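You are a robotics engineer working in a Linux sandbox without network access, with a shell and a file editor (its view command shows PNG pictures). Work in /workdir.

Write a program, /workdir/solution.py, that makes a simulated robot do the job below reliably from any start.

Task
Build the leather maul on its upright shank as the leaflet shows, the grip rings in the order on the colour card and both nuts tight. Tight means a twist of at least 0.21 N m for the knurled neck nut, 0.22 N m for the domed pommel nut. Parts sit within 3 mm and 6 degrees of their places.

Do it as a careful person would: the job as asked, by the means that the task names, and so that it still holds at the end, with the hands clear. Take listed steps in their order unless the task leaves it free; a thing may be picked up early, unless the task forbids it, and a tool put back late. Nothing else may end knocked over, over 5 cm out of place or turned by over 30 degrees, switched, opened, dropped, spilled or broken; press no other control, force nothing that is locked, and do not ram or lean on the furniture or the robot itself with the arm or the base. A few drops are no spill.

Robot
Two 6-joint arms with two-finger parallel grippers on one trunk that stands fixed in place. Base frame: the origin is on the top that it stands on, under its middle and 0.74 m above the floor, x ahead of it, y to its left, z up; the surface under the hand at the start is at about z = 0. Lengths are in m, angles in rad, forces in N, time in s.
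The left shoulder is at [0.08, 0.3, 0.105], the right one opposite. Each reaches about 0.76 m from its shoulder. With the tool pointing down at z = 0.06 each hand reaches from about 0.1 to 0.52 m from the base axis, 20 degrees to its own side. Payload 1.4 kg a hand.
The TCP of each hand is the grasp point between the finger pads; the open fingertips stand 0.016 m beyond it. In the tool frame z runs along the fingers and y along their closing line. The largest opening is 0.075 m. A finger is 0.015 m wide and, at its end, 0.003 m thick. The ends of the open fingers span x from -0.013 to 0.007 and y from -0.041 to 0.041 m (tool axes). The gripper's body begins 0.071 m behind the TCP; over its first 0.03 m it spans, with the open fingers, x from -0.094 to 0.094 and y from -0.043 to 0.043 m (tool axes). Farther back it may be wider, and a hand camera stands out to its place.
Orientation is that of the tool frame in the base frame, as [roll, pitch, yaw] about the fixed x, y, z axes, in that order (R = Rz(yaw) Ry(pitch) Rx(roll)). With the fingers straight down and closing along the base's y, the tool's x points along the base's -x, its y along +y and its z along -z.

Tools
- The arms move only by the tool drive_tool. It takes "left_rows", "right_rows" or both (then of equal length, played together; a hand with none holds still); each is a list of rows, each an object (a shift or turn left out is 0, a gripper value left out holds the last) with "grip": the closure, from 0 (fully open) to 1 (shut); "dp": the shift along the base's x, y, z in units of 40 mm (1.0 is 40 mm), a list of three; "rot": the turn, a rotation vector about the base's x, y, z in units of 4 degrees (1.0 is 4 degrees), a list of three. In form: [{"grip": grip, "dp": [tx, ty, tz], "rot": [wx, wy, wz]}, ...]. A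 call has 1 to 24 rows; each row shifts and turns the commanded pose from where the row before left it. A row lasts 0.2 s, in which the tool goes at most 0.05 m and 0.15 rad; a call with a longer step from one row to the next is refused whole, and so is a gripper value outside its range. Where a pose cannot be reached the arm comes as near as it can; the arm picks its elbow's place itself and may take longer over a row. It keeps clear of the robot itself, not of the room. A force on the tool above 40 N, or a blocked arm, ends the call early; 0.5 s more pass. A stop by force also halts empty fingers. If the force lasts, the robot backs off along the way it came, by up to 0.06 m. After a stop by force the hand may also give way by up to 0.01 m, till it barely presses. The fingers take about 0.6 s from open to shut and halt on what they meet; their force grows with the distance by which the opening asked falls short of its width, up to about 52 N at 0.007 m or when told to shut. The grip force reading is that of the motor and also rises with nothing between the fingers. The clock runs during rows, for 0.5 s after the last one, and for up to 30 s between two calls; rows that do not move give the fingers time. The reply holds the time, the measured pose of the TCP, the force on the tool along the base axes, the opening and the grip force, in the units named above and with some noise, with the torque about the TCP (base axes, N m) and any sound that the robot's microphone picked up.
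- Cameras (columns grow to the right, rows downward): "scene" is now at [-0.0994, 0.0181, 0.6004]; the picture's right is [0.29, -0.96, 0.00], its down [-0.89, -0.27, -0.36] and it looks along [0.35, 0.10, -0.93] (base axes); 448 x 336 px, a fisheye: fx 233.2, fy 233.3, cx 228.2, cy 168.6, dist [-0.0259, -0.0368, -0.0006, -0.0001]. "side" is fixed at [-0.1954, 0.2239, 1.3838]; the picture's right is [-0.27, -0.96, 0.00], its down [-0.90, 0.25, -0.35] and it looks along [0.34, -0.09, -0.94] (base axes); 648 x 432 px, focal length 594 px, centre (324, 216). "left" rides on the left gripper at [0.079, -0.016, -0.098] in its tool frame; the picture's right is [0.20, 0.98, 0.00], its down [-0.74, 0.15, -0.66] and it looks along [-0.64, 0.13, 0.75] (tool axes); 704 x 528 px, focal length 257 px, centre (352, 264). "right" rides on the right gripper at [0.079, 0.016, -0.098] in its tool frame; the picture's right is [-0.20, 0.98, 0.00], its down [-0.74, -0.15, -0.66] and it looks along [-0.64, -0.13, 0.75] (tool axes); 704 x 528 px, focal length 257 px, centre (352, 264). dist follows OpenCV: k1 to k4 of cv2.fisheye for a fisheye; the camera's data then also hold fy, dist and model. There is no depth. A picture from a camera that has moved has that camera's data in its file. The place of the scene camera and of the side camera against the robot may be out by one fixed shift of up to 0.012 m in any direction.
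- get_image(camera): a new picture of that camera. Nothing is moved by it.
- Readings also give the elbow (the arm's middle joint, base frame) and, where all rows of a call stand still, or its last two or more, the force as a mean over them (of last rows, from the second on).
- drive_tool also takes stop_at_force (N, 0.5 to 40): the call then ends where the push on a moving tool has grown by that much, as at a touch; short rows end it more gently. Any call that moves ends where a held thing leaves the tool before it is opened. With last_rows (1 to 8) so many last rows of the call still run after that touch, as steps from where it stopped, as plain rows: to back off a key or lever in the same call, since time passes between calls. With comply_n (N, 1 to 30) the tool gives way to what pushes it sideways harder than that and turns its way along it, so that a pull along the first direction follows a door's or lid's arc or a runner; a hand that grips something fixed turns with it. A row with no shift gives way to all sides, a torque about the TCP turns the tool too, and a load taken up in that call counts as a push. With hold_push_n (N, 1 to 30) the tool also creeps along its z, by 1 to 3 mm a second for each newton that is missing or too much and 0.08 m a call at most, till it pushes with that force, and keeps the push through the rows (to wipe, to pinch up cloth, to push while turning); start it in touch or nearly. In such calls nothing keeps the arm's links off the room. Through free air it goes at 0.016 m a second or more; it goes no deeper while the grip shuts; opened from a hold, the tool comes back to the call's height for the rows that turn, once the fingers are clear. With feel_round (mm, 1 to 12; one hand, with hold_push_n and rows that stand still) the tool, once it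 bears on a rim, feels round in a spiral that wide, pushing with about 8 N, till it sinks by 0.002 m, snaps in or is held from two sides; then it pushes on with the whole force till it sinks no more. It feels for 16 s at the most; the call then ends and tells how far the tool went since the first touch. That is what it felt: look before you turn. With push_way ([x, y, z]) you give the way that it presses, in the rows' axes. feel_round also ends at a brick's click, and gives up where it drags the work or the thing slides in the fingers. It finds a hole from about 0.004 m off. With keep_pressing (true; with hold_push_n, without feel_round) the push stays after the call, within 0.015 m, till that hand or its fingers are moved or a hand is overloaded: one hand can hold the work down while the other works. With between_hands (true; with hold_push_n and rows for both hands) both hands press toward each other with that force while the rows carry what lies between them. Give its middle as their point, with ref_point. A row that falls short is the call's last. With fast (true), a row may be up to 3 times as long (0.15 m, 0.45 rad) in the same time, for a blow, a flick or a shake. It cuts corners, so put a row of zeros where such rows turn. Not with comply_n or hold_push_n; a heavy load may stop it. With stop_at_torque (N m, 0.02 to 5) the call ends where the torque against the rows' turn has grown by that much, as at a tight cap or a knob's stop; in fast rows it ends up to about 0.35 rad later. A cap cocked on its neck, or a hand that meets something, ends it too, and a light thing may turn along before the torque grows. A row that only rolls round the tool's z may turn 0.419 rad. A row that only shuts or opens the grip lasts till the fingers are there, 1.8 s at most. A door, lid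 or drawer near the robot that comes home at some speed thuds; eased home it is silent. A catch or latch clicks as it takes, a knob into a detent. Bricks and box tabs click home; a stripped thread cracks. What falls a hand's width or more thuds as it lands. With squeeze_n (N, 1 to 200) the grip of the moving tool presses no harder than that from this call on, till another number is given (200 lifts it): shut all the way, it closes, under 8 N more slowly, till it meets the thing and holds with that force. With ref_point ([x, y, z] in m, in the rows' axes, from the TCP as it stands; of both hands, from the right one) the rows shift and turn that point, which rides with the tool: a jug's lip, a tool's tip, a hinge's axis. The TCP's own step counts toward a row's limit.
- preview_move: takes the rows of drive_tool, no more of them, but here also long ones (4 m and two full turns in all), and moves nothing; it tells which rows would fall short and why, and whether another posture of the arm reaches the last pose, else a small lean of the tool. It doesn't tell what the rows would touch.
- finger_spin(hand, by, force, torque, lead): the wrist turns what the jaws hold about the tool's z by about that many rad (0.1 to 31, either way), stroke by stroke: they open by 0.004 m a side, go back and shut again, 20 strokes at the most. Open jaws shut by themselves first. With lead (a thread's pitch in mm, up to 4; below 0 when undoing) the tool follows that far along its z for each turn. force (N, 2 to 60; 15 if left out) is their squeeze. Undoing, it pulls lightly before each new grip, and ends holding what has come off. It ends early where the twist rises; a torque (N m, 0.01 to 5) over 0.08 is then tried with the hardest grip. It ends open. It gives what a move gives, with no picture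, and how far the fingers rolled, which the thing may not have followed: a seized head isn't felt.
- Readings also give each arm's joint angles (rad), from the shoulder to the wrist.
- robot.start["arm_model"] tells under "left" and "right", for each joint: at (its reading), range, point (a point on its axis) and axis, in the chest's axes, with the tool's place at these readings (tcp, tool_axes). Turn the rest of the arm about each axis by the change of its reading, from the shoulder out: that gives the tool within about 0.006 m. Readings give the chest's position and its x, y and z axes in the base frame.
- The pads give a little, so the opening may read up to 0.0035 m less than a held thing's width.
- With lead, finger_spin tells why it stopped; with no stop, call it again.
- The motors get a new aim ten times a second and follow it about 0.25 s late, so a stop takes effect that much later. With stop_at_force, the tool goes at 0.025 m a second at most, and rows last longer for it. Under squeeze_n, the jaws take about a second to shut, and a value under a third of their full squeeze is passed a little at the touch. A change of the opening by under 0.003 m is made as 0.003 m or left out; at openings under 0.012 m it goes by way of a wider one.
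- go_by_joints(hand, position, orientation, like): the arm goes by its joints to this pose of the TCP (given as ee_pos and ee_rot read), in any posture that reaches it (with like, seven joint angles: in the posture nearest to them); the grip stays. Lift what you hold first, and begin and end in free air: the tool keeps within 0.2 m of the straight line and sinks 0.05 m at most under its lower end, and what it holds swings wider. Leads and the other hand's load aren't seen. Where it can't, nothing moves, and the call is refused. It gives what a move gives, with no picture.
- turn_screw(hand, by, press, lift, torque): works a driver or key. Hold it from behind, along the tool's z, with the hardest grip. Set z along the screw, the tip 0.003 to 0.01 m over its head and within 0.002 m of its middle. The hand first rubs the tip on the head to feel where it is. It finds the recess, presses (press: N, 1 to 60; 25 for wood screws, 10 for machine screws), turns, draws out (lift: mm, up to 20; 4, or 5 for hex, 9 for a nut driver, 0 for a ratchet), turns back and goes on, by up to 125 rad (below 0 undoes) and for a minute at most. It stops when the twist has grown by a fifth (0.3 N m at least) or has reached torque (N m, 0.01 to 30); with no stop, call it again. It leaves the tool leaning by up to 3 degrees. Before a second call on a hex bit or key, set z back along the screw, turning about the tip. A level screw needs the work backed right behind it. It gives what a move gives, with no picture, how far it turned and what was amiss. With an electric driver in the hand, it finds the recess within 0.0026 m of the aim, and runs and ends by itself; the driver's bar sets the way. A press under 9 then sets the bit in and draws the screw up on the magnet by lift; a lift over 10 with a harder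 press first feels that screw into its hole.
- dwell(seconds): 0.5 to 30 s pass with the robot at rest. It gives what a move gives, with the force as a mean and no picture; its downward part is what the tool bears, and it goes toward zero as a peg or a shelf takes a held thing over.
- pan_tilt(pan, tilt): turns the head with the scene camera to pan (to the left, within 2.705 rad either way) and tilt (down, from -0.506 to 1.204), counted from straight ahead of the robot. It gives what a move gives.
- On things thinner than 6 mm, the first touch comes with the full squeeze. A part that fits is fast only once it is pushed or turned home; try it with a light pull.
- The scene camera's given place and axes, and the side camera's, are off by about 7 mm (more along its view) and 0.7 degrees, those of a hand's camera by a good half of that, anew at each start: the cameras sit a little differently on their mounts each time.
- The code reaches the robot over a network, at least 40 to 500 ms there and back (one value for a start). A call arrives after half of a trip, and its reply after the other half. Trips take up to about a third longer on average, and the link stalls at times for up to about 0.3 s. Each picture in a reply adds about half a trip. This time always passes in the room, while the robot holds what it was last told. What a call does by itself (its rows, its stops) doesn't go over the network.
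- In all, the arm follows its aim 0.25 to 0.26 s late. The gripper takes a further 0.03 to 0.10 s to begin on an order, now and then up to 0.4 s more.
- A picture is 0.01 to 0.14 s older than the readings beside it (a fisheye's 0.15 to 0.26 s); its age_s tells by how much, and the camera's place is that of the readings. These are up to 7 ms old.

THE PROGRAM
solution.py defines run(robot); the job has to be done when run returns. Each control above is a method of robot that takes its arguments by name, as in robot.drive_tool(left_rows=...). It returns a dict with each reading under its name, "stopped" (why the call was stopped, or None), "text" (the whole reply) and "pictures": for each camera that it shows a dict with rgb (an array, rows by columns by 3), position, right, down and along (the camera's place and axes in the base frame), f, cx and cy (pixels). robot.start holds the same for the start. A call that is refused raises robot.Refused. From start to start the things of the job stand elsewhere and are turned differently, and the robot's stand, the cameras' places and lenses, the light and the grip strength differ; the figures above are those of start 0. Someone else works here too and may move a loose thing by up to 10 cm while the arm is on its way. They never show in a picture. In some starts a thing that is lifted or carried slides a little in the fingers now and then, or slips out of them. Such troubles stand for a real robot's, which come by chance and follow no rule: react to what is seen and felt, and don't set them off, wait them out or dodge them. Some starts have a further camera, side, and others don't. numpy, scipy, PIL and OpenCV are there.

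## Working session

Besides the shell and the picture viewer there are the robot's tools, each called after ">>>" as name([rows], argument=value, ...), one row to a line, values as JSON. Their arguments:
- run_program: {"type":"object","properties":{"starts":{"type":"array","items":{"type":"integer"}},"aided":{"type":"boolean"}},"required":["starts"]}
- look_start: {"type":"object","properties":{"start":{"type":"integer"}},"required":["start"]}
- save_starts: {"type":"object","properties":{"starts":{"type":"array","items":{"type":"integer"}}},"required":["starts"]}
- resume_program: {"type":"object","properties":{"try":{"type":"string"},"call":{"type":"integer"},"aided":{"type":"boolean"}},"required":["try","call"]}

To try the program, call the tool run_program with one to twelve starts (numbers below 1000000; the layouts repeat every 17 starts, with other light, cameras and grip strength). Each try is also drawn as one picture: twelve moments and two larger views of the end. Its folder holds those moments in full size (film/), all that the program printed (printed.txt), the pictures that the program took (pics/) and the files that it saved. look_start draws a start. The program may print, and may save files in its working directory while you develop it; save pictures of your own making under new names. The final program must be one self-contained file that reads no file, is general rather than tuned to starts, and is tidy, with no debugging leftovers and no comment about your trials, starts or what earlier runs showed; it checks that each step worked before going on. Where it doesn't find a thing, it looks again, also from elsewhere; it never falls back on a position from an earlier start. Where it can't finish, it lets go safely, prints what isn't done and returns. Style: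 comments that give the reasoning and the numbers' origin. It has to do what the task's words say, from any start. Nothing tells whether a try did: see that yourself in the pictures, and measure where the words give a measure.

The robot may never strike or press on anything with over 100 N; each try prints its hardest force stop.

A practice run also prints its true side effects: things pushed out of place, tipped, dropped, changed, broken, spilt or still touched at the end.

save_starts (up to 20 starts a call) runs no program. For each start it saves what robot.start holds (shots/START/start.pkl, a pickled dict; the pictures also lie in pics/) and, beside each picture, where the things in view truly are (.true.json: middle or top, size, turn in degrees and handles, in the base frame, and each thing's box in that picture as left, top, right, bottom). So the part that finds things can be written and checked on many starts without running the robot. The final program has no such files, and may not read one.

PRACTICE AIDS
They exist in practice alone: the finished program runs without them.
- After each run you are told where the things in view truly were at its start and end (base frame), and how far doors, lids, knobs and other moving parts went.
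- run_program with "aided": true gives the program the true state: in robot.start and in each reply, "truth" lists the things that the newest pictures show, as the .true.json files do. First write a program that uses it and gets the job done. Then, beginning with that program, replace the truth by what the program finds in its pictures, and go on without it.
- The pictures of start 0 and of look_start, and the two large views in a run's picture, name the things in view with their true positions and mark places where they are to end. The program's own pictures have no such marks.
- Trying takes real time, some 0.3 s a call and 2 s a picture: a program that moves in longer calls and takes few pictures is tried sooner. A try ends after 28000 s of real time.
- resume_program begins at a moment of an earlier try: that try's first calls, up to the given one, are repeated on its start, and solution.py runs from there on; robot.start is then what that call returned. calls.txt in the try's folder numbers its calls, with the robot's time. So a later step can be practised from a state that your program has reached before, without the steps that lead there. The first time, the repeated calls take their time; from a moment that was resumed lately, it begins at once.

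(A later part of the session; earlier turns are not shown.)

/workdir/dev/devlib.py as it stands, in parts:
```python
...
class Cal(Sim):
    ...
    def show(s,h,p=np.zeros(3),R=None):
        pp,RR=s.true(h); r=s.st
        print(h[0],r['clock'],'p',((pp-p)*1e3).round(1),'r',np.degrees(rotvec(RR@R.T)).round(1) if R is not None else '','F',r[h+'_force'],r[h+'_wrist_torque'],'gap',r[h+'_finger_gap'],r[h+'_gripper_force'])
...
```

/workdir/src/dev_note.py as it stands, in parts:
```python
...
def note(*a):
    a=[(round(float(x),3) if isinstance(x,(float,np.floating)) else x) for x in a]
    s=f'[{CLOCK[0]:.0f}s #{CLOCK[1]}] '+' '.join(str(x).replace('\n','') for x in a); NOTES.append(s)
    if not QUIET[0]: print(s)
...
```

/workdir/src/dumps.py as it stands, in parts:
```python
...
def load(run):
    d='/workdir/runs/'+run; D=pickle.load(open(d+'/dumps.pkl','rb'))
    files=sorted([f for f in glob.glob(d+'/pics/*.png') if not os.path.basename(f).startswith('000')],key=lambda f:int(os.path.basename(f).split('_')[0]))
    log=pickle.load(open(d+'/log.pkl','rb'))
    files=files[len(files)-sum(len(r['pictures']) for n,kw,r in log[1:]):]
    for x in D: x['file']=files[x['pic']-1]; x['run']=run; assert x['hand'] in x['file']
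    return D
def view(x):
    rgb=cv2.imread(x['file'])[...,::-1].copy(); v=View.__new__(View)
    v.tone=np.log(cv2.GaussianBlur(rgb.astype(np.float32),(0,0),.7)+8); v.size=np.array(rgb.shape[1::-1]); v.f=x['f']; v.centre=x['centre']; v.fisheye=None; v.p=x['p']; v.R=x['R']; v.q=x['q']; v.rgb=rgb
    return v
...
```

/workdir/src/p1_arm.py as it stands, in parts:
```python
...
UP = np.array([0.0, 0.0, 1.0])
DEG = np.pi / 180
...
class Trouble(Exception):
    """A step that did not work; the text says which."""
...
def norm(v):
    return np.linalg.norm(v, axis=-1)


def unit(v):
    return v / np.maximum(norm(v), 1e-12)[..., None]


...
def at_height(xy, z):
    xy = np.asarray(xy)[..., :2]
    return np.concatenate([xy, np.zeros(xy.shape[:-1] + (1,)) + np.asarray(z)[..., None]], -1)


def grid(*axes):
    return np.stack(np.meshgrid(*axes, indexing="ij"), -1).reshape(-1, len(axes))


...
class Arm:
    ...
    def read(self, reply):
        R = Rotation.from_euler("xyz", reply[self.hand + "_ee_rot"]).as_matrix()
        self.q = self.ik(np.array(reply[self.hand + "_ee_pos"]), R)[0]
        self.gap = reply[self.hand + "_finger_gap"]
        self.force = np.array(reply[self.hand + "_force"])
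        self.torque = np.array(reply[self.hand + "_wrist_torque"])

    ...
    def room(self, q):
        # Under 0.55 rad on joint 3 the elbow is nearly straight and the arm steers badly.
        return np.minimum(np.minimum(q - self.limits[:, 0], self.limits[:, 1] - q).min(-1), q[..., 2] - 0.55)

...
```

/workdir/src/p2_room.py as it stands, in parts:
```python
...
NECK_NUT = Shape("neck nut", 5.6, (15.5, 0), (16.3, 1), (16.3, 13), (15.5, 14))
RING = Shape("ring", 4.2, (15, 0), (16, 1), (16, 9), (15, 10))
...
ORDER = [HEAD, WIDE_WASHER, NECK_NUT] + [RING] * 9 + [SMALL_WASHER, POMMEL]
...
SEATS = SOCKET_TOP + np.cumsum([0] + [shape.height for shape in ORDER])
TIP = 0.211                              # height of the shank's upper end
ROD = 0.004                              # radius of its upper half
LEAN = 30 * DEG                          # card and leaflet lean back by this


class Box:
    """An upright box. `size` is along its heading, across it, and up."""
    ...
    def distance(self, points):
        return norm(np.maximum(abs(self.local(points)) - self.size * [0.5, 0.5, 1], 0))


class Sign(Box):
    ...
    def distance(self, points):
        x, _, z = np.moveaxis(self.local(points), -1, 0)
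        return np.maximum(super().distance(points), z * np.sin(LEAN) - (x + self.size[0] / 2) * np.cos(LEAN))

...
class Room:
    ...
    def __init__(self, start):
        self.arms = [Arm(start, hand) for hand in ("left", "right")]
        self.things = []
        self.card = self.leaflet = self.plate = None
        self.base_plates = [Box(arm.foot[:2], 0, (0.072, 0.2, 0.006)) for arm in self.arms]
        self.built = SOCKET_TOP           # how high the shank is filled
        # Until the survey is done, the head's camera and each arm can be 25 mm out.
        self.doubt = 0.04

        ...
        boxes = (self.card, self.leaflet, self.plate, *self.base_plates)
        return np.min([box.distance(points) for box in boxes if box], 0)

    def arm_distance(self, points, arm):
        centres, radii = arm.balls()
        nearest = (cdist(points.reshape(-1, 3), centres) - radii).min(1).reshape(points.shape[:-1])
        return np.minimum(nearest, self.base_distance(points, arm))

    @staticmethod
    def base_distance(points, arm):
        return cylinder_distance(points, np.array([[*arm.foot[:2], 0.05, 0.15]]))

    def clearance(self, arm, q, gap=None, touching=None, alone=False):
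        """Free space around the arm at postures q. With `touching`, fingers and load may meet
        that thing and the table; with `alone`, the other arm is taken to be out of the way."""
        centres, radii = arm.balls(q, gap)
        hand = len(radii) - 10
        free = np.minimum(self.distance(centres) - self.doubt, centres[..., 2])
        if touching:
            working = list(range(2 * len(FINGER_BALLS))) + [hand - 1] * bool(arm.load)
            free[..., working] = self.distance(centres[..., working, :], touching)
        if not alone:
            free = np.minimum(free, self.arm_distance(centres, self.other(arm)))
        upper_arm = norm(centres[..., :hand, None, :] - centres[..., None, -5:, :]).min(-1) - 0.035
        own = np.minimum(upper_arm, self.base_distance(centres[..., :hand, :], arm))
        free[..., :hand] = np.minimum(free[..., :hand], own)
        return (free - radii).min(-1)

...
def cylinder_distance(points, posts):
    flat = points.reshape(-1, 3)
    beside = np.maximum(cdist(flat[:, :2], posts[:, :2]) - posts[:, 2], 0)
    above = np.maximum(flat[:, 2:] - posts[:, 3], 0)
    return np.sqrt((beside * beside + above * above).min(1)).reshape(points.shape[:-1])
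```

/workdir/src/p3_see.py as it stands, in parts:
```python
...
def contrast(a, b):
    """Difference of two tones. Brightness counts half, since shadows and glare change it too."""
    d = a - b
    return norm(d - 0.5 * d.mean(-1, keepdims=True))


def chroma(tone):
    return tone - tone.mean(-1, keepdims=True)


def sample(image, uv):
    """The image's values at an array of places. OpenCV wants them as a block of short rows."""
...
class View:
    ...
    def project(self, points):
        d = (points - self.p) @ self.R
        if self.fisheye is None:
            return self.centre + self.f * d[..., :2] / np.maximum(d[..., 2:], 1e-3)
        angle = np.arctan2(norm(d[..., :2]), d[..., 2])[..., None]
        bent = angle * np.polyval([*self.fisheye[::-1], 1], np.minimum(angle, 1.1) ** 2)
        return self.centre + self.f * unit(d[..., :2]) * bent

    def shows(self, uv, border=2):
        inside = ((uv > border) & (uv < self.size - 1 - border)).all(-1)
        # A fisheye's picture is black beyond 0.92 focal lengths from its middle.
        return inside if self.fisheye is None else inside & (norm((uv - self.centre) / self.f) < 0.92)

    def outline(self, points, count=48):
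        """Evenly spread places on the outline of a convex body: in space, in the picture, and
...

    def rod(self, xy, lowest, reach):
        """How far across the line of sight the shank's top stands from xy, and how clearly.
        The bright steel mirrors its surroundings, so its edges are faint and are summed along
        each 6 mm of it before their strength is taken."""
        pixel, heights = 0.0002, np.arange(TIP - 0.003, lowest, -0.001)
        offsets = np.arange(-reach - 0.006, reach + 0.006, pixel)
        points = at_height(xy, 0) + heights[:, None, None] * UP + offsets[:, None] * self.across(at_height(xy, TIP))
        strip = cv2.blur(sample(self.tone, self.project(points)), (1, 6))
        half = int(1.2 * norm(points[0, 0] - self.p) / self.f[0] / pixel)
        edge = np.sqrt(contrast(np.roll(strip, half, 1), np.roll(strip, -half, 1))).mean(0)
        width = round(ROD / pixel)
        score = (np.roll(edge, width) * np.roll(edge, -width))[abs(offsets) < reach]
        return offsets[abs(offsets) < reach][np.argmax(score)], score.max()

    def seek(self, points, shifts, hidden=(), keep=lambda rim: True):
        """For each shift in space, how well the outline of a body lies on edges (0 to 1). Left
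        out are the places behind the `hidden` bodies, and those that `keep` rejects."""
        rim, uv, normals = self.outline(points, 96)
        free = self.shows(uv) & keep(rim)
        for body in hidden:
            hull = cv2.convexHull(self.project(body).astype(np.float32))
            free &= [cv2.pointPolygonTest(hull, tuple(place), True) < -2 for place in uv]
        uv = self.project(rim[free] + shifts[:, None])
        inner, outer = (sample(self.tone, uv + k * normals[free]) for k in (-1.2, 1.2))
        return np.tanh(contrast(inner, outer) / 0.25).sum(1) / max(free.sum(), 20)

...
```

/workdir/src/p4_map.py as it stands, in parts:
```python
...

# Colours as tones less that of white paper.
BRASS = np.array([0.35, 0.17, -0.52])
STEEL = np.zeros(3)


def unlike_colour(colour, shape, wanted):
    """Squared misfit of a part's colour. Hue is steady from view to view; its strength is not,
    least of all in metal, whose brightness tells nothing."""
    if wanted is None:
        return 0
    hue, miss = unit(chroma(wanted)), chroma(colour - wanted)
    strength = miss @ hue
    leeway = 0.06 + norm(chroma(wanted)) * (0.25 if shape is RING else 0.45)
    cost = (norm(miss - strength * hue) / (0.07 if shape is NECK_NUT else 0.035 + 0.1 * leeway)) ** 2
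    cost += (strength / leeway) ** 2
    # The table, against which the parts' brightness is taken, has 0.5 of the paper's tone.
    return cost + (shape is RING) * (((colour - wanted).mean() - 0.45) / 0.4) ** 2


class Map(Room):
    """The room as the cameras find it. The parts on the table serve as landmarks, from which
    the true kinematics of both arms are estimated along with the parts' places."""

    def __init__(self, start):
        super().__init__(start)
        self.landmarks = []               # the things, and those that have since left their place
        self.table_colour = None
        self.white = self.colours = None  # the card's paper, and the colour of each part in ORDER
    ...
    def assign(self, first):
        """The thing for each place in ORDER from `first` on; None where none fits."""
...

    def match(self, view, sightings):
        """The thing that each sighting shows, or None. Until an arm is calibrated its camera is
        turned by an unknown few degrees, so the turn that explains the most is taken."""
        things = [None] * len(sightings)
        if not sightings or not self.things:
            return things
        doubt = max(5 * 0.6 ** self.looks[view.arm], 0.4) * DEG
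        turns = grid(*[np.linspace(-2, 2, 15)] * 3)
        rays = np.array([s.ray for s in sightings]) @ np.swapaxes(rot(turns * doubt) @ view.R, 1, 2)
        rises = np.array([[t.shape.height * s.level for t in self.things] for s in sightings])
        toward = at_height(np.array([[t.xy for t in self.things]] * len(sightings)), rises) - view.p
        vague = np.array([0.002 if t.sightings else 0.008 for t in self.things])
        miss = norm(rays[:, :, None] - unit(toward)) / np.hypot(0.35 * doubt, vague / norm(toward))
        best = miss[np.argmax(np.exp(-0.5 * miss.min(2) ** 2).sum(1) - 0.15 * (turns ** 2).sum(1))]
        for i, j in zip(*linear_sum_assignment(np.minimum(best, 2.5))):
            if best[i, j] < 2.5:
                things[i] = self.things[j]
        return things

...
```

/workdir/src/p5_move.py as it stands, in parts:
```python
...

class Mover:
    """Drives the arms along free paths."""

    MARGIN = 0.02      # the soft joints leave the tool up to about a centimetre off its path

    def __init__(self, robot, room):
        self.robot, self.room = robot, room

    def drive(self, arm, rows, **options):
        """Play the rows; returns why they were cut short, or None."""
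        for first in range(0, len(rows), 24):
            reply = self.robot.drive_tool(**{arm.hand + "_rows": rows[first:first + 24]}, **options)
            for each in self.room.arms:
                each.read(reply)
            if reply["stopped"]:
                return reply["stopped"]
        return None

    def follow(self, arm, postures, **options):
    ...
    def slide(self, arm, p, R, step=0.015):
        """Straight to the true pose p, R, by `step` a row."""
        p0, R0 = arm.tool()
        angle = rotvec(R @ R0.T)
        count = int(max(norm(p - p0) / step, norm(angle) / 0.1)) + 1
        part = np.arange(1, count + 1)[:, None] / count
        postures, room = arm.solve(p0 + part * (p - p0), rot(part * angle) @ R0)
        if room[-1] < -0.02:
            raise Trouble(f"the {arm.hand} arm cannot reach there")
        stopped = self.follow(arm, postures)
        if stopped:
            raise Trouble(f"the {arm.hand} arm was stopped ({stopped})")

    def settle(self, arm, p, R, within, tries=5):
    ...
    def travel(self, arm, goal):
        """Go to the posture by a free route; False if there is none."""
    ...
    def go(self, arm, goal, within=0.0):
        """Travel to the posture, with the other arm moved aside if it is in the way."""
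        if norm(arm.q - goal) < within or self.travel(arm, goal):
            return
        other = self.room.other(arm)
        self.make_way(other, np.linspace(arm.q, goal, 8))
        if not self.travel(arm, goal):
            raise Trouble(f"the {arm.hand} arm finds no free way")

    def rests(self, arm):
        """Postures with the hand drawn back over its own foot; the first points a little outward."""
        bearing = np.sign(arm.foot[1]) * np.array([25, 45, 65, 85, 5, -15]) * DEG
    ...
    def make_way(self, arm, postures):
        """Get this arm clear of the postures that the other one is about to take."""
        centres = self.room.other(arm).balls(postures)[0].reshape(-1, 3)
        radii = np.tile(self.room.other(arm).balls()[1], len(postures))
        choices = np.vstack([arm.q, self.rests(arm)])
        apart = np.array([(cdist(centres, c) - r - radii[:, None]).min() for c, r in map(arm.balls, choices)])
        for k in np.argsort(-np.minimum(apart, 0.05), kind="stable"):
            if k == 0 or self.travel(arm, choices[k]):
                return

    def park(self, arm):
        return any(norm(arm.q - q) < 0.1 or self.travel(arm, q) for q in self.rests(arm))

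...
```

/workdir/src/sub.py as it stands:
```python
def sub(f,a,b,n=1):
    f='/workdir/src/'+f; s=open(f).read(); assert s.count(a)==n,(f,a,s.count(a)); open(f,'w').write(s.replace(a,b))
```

```bash
cd /workdir/src; cp -r /workdir/src /workdir/dev/src_v0; cat > e1.py <<'E'
from sub import sub
# ---- room: the robot's own guard
sub('p2_room.py','''        self.base_plates = [Box(arm.foot[:2], 0, (0.072, 0.2, 0.006)) for arm in self.arms]
''','''        self.base_plates = [Box(arm.foot[:2], 0, (0.072, 0.2, 0.006)) for arm in self.arms]
        self.guarded = [Box(arm.foot[:2], 0, (0.075, 0.215, 0.06)) for arm in self.arms]
''')
sub('p2_room.py','''    @staticmethod
    def base_distance(points, arm):
        return cylinder_distance(points, np.array([[*arm.foot[:2], 0.05, 0.15]]))
''','''    @staticmethod
    def base_distance(points, arm):
        return cylinder_distance(points, np.array([[*arm.foot[:2], 0.055, 0.155]]))

    def guard_distance(self, points):
        """The robot refuses to bring a hand nearer to its feet than this, as preview_move tells."""
        return np.min([box.distance(points) for box in self.guarded] + [self.base_distance(points, arm) for arm in self.arms], 0)
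''')
sub('p2_room.py','''self.arm_distance(centres, self.other(arm)))
        upper_arm''','''self.arm_distance(centres, self.other(arm)) - ARMS_APART)
        upper_arm''')
sub('p2_room.py','''self.base_distance(centres[..., :hand, :], arm))''','''self.guard_distance(centres[..., :hand, :]))''')
sub('p2_room.py','''LEAN = 30 * DEG                          # card and leaflet lean back by this
''','''LEAN = 30 * DEG                          # card and leaflet lean back by this
ARMS_APART = 0.04                        # the robot itself keeps its arms this far apart
''')
# ---- moving
sub('p5_move.py','''            if reply["stopped"]:
                return reply["stopped"]
        return None
''','''            # A row that the robot will not finish ends the call too, but is told only in words.
            stopped = reply["stopped"] or next((line for line in reply["text"].splitlines() if REFUSAL in line), None)
            if stopped:
                return stopped
        return None
''')
sub('p5_move.py','''class Mover:
''','''REFUSAL = "out of reach"


class Mover:
''')
sub('p5_move.py','''            if stopped:
                raise Trouble(f"the {arm.hand} arm was stopped on its way ({stopped})")
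''','''            if stopped and REFUSAL in stopped:
                return False
            if stopped:
                raise Trouble(f"the {arm.hand} arm was stopped on its way ({stopped})")
''')
sub('p5_move.py','''        if norm(arm.q - goal) < within or self.travel(arm, goal):
            return
        other = self.room.other(arm)
        self.make_way(other, np.linspace(arm.q, goal, 8))
        if not self.travel(arm, goal):
            raise''','''        other = self.room.other(arm)
        self.make_way(other, goal[None])
        if norm(arm.q - goal) < within or self.travel(arm, goal):
            return
        self.make_way(other, np.linspace(arm.q, goal, 8))
        if not (self.travel(arm, goal) or self.park(other) and self.travel(arm, goal)):
            raise''')
sub('p5_move.py','-np.minimum(apart, 0.05)','-np.minimum(apart, ARMS_APART + 0.035)')
# ---- seeing
s=open('p3_see.py').read(); a=s.index('    def rod(self'); b=s.index('    def seek(self')
s=s[:a]+'''    def rod(self, xy, lowest):
        """How far across the line of sight the rod stands from xy; None if it does not show.
        The steel mirrors its surroundings, so its edges are faint. What tells them from the
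        background's is that they are upright, unbroken from the tip down, and 7.4 mm apart."""
        pixel, across = 0.0002, self.across(at_height(xy, TIP))
        heights, offsets = np.arange(TIP - 0.002, lowest, -2 * pixel), np.arange(-0.02, 0.02, pixel)
        points = at_height(xy, 0) + heights[:, None, None] * UP + offsets[:, None] * across
        step = norm(points[0, 0] - self.p) / self.f[0]
        sideways, upward = (contrast(*(cv2.blur(sample(self.tone, self.project(points + k * step * way)), (1, 11))
                                       for k in (-1, 1))) for way in (across, UP))
        edge = np.exp(np.log(np.maximum(sideways - upward, 0) + 0.01).mean(0))
        half = round(0.0037 / pixel)
        sides = np.sqrt(np.roll(edge, half) * np.roll(edge, -half))
        between = np.convolve(edge, np.ones(2 * half + 9), "same")
        best = np.argmax(sides * between ** 2 * (abs(offsets) < 0.012))
        note('      rod clarity', sides[best])  # dev
        return offsets[best] if sides[best] > 0.04 else None

    def stack_ends(self, shape, centre, rises):
        """For each rise over `centre`, how well the stack seems to end in such a part there:
        its top and both its sides lie on edges, and the sides do not go on above it."""
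        across = self.across(centre)
        rim, _, normals = self.outline(centre + shape.points, 128)
        facing_up = normals @ unit(self.project(centre + 0.001 * UP) - self.project(centre))
        side = (rim - centre) @ across
        shifts = grid(np.arange(-0.006, 0.0061, 0.0005), rises) @ [across, UP]
        uv = self.project(rim + shifts[:, None])
        steps = [contrast(*(sample(self.tone, uv + k * normals) for k in (-width, width))) for width in (1.2, 3)]
        edges = (np.tanh(np.minimum(*steps) / 0.2) * self.shows(uv)).reshape(-1, len(rises), len(rim))
        top, left, right = (edges[..., part].mean(-1) for part in (
            (facing_up > 0.5) & (abs(side) > 0.006), *((abs(facing_up) < 0.5) & (k * side > 0) for k in (-1, 1))))
        sides = np.sqrt(left * right)
        above = np.minimum(np.searchsorted(rises, rises + min(shape.height, 0.012)), len(rises) - 1)
        return (np.sqrt(top * sides) - 0.5 * sides[:, above]).max(0)

'''+s[b:]
open('p3_see.py','w').write(s)
sub('p3_see.py','''    def seek(self, points, shifts, hidden=(), keep=lambda rim: True):
        """For each shift in space, how well the outline of a body lies on edges (0 to 1). Left
        out are the places behind the `hidden` bodies, and those that `keep` rejects."""
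        rim, uv, normals = self.outline(points, 96)
        free = self.shows(uv) & keep(rim)
        for body in hidden:
            hull = cv2.convexHull(self.project(body).astype(np.float32))
            free &= [cv2.pointPolygonTest(hull, tuple(place), True) < -2 for place in uv]
''','''    def seek(self, points, shifts, cover):
        """For each shift in space, how well the outline of a body lies on edges (0 to 1), leaving
        out what lies behind the body `cover`."""
        rim, uv, normals = self.outline(points, 96)
        hull = cv2.convexHull(self.project(cover).astype(np.float32))
        free = self.shows(uv) & [cv2.pointPolygonTest(hull, tuple(place), True) < -2 for place in uv]
''')
# ---- colours
s=open('p4_map.py').read(); a=s.index('# Colours as tones less'); b=s.index('class Map(Room)')
s=s[:a]+'''# Colours as tones less that of white paper.
BRASS = np.array([0.47, 0.22, -0.69])
STEEL = np.zeros(3)


def unlike_colour(colour, shape, wanted):
    """Squared misfit of a part's colour, in units of the scatter from one view to the next."""
    if wanted is None:
        return 0
    if shape is NECK_NUT:
        # Steel has no colour, and is never as dark as black leather.
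        return (norm(chroma(colour)) / 0.07) ** 2 + (min(colour.mean() + 0.4, 0) / 0.3) ** 2
    hue, strength = unit(chroma(wanted)), norm(chroma(wanted))
    seen = colour @ hue
    cost = (norm(chroma(colour) - seen * hue) / (0.035 + 0.02 * strength)) ** 2
    if shape is RING:
        # Leather shows 13 % more colour than its print on the card. Its brightness is taken
        # against the table, whose tone is 0.4 below the paper's.
        cost += ((seen - 1.13 * strength) / (0.05 + 0.1 * strength)) ** 2
        return cost + (((colour - wanted).mean() - 0.4) / 0.35) ** 2
    glare = np.clip(colour.mean(), 0, 0.8)
    return cost + ((seen - (1 - 0.8 * glare) * strength) / (0.12 + 0.15 * glare)) ** 2


'''+s[b:]
open('p4_map.py','w').write(s)
sub('p4_map.py','''    def match(self, view, sightings):''','''    def choices(self, index):
        """The things that may take this place: its own, and those for later rings of its colour."""
        def alike(k):
            return ORDER[k] is ORDER[index] is RING and contrast(self.colours[k], self.colours[index]) < 0.2

        return [thing for k, thing in enumerate(self.assign(index), index) if thing and (k == index or alike(k))]

    def match(self, view, sightings):''')
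E
python3 e1.py; export OMP_NUM_THREADS=1; cat > t26.py <<'E'
import pickle
from dumps import *
O=pickle.load(open('/workdir/dev/colours.pkl','rb')); K=np.array([0,1,2,0,3,0,2,1,4]); same=K[:,None]==K
for run,o in O.items():
    C=np.array(o['colours'][3:12]); d=contrast(C[:,None],C); e=norm(chroma(C[:,None]-C)); print(run,d[same].max().round(2),d[~same].min().round(2),'|',e[same].max().round(2),e[~same].min().round(2))
for run in ('020_start3','021_start0','021_start19','021_start21'):
    rows=[]
    for x in load(run):
        if x['kind']!='seat': continue
        v=view(x); r=[x['index']]
        for i in (x['index'],x['index']+1):
            if i>13: r+=[0,0,0]; continue
            rises=np.arange(-.016,.0301,.0005); s=v.stack_ends(ORDER[i],at_height(x['xy'],SEATS[i]+ORDER[i].middle),rises)
            r+=[rises[s.argmax()]*1e3,s.max(),s[abs(rises)<.0031].max()]
        rows.append(r)
    print(run)
    for k,r in enumerate(np.array(rows).T): print(['i  ','z  ','s  ','s0 ','mz ','ms ','ms0'][k],' '.join(f'{a:5.2f}' if k%3!=1 and k else f'{a:5.1f}' for a in r))
E
python3 t26.py
```

```text
016_start102 0.03 0.6 | 0.02 0.2
016_start103 0.07 0.57 | 0.04 0.19
016_start106 0.06 0.44 | 0.05 0.16
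016_start107 0.18 0.55 | 0.06 0.19
016_start110 0.19 0.49 | 0.05 0.19
016_start112 0.03 0.53 | 0.03 0.18
016_start115 0.04 0.49 | 0.01 0.18
016_start116 0.09 0.61 | 0.06 0.19
016_start118 0.04 0.52 | 0.03 0.17
020_start3
i     0.0   1.0   2.0   2.0   3.0   4.0   5.0   6.0   7.0   8.0   9.0  10.0  11.0  12.0  13.0  13.0
z     1.5   1.5  11.0   0.5   0.5   0.5   1.0   1.0  -0.5   0.5  -0.5   0.0   0.0  -0.5   7.0  -0.5
s    0.42  0.69  0.56  0.84  0.82  0.65  0.81  0.89  0.88  0.91  0.92  0.84  0.92  0.76  0.84  0.91
s0   0.42  0.69  0.38  0.84  0.82  0.65  0.81  0.89  0.88  0.91  0.92  0.84  0.92  0.76  0.55  0.91
mz   -6.5 -11.5   2.0  -9.5  -9.5  -9.5  -9.0  -9.0 -10.0  -9.5 -10.5 -10.0  -8.0 -16.0   0.0   0.0
ms   0.50  0.47  0.56  0.88  0.84  0.66  0.81  0.89  0.88  0.91  0.93  0.84  0.92  0.33  0.00  0.00
ms0  0.18  0.29  0.56  0.08  0.23  0.50  0.52  0.40  0.57  0.31  0.16  0.17  0.18  0.23  0.00  0.00
021_start0
i     0.0   1.0   2.0   2.0   3.0   4.0   5.0   6.0   7.0   8.0
z    -1.0   1.5 -12.5 -10.5  -0.5  21.0  -0.5  -1.0   0.5   0.5
s    0.47  0.72  0.53  0.70  0.72  0.61  0.73  0.62  0.91  0.88
s0   0.47  0.72  0.34  0.65  0.72  0.58  0.73  0.62  0.91  0.88
mz   -9.0 -13.0   1.5  -7.5 -10.5  12.5 -10.5 -10.5  -9.5  -9.5
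ms   0.49  0.50  0.44  0.70  0.72  0.65  0.73  0.62  0.91  0.89
ms0  0.12  0.40  0.44  0.13  0.50  0.44  0.67  0.57  0.28  0.34
021_start19
i     0.0   1.0   2.0   2.0   3.0   4.0   5.0   6.0   7.0   8.0   9.0
z    -2.0   5.5   7.0   0.0  -6.5 -11.0  -9.5 -10.0  -9.5 -15.0 -16.0
s    0.46  0.58  0.70  0.72  0.74  0.80  0.80  0.87  0.89  0.82  0.61
s0   0.46  0.55  0.48  0.72  0.36  0.40  0.50  0.30  0.51  0.52  0.41
mz  -10.5  -6.0  -2.0 -10.0 -16.0   1.5   4.5  13.5  -5.5 -12.5 -14.5
ms   0.48  0.43  0.68  0.70  0.71  0.51  0.52  0.37  0.56  0.53  0.57
ms0  0.23  0.41  0.68  0.12  0.25  0.51  0.44  0.34  0.23  0.18  0.13
021_start21
i     0.0   1.0   2.0   2.0   3.0   4.0   5.0   6.0   7.0   8.0   9.0  10.0  11.0  12.0
z    -1.5   1.0   8.5 -14.0   0.0   0.0  -0.5 -16.0 -10.0 -10.5 -10.5 -10.0 -10.5  -9.5
s    0.42  0.68  0.49  0.60  0.74  0.76  0.88  0.00  0.87  0.87  0.86  0.68  0.88  0.75
s0   0.42  0.68  0.37  0.55  0.74  0.76  0.88  0.00  0.18  0.33  0.37  0.31  0.29  0.34
mz   -9.5  -9.5  -1.0 -10.0 -10.0 -10.0 -10.5 -16.0  13.5  14.0  11.0   6.5   4.0 -16.0
ms   0.44  0.49  0.50  0.57  0.75  0.76  0.88  0.00  0.27  0.49  0.48  0.48  0.47  0.31
ms0  0.16  0.27  0.50  0.31  0.41  0.14  0.24  0.00  0.23  0.24  0.25  0.29  0.44  0.21
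```

```bash
cd /workdir/runs; cat 02[01]*/notes.txt | grep ' part ' | awk '{print $NF}' | sort -n | awk '{a[NR]=$1} END{for(i=0;i<=10;i++) printf "%s ", a[int(1+(NR-1)*i/10)]; print NR}'; cat 02[01]*/notes.txt | grep ' part ' | sed 's/.*part//' | sort -k4 -n | awk '$NF<0.55' | head -20; grep -h -A1 'stroke' 020_start3/notes.txt | grep -v '^--' | cut -c1-170 | sed -n '1,6p;34,50p;84,104p'
```

```text
-0.0 0.461 0.766 0.858 0.881 0.89 0.91 0.93 0.945 0.971 0.983 80
 [-0.25  0.5 ] 0.0 0.467
 [-0.75 -1.5 ] 0.0 0.461
 [-0.75 -2.  ] 0.0 0.53
 [0. 0.] 0.0 -0.0
 [0. 0.] 0.0 -0.0
 [0. 0.] 0.0 -0.0
 [0. 0.] 0.0 -0.0
 [0. 0.] 0.0 -0.0
 [0. 0.] 0.0 -0.0
 [0. 0.] 0.0 -0.0
[313s #149] stroke 31.7 [-0.08 -0.07  0.1 ] [-2.5  1.6  0. ] [-0.17 -0.29 -0.78] None
[327s #155] stroke 32.0 [ 0.02 -0.01  0.07] [-0.5 -1.8 -0.2] [ 0.29  1.01 -0.66] None
[338s #159] stroke 31.7 [-0.13  0.04  0.05] [-1.4 -0.8  0.1] [-0.82 -0.7  -0.47] None
[352s #165] stroke 32.0 [0.   0.07 0.05] [-1.7  1.6  1. ] [-0.59  0.3  -0.14] None
[364s #169] stroke 31.7 [-0.06 -0.01  0.03] [-1.5  1.   0.2] [-0.47 -0.75  0.58] None
[377s #174] stroke 31.7 [-0.07  0.07  0.08] [-1.5 -0.5 -1. ] [ 0.04  0.34 -0.56] None
[1358s #654] stroke 35.0 [-0.06  0.01  0.01] [-1.4  0.2  0.7] [-1.3  -0.6  -1.17] None
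[1372s #660] stroke 34.7 [-0.02 -0.07  0.02] [ 0.1 -0.4  0.2] [-1.05 -0.63 -0.71] None
[1384s #664] stroke 35.0 [-0.05  0.05  0.02] [-1.1 -0.8 -0.3] [-1.44 -1.03 -0.07] None
[1396s #669] stroke 35.0 [-0.07 -0.1   0.05] [-1.4  0.  -0.6] [-0.84 -1.24  0.  ] None
[1409s #674] stroke 35.0 [-0.11 -0.05  0.06] [-2.4  0.4  0.4] [-1.1  -0.29 -0.49] None
[1421s #678] stroke 34.7 [-0.1  -0.05  0.06] [-3.5  0.3 -0.6] [-1.38 -1.84  0.21] None
[1434s #683] stroke 34.7 [-0.12 -0.02  0.01] [-3.6  0.9  0.5] [-1.14 -1.04 -0.58] None
[1447s #688] stroke 34.7 [ 0.   -0.02  0.03] [ 0.7 -0.8  1. ] [-1.09 -2.41  0.93] None
[1460s #693] stroke 34.7 [-0.02 -0.11  0.05] [-1.  -0.1 -0.1] [-0.38 -0.74 -0.2 ] None
[1474s #698] stroke 35.0 [ 0.07 -0.03  0.36] [-0.1  0.1  0.5] [0.54 1.74 0.98] None
[1486s #704]    ! drive_tool stopped in row 9 (left hand): the held thing left the tool; the commanded pose is now the measured one
[1486s #704] stroke 34.7 [-0.08  0.02  0.05] [-0.6 -0.1  0.1] [ 5.91 -6.49 12.71] stopped in row 9 (left hand): the held thing left the tool; the commanded pose is now th
[1496s #709]    ! drive_tool stopped in row 6 (left hand): the held thing left the tool; the commanded pose is now the measured one
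[1496s #709] stroke 34.7 [-0.01 -0.01  0.02] [ 1.1 -0.3 -0.2] [ 6.13 -7.61 16.09] stopped in row 6 (left hand): the held thing left the tool; the commanded pose is now th
[1507s #714]    ! drive_tool stopped in row 12 (left hand): the held thing left the tool; the commanded pose is now the measured one
[1507s #714] stroke 34.7 [-0.04  0.    0.05] [-0.3  0.  -0.2] [ 2.34 -7.13 13.45] stopped in row 12 (left hand): the held thing left the tool; the commanded pose is now t
[1517s #719]    ! drive_tool stopped in row 9 (left hand): the held thing left the tool; the commanded pose is now the measured one
```

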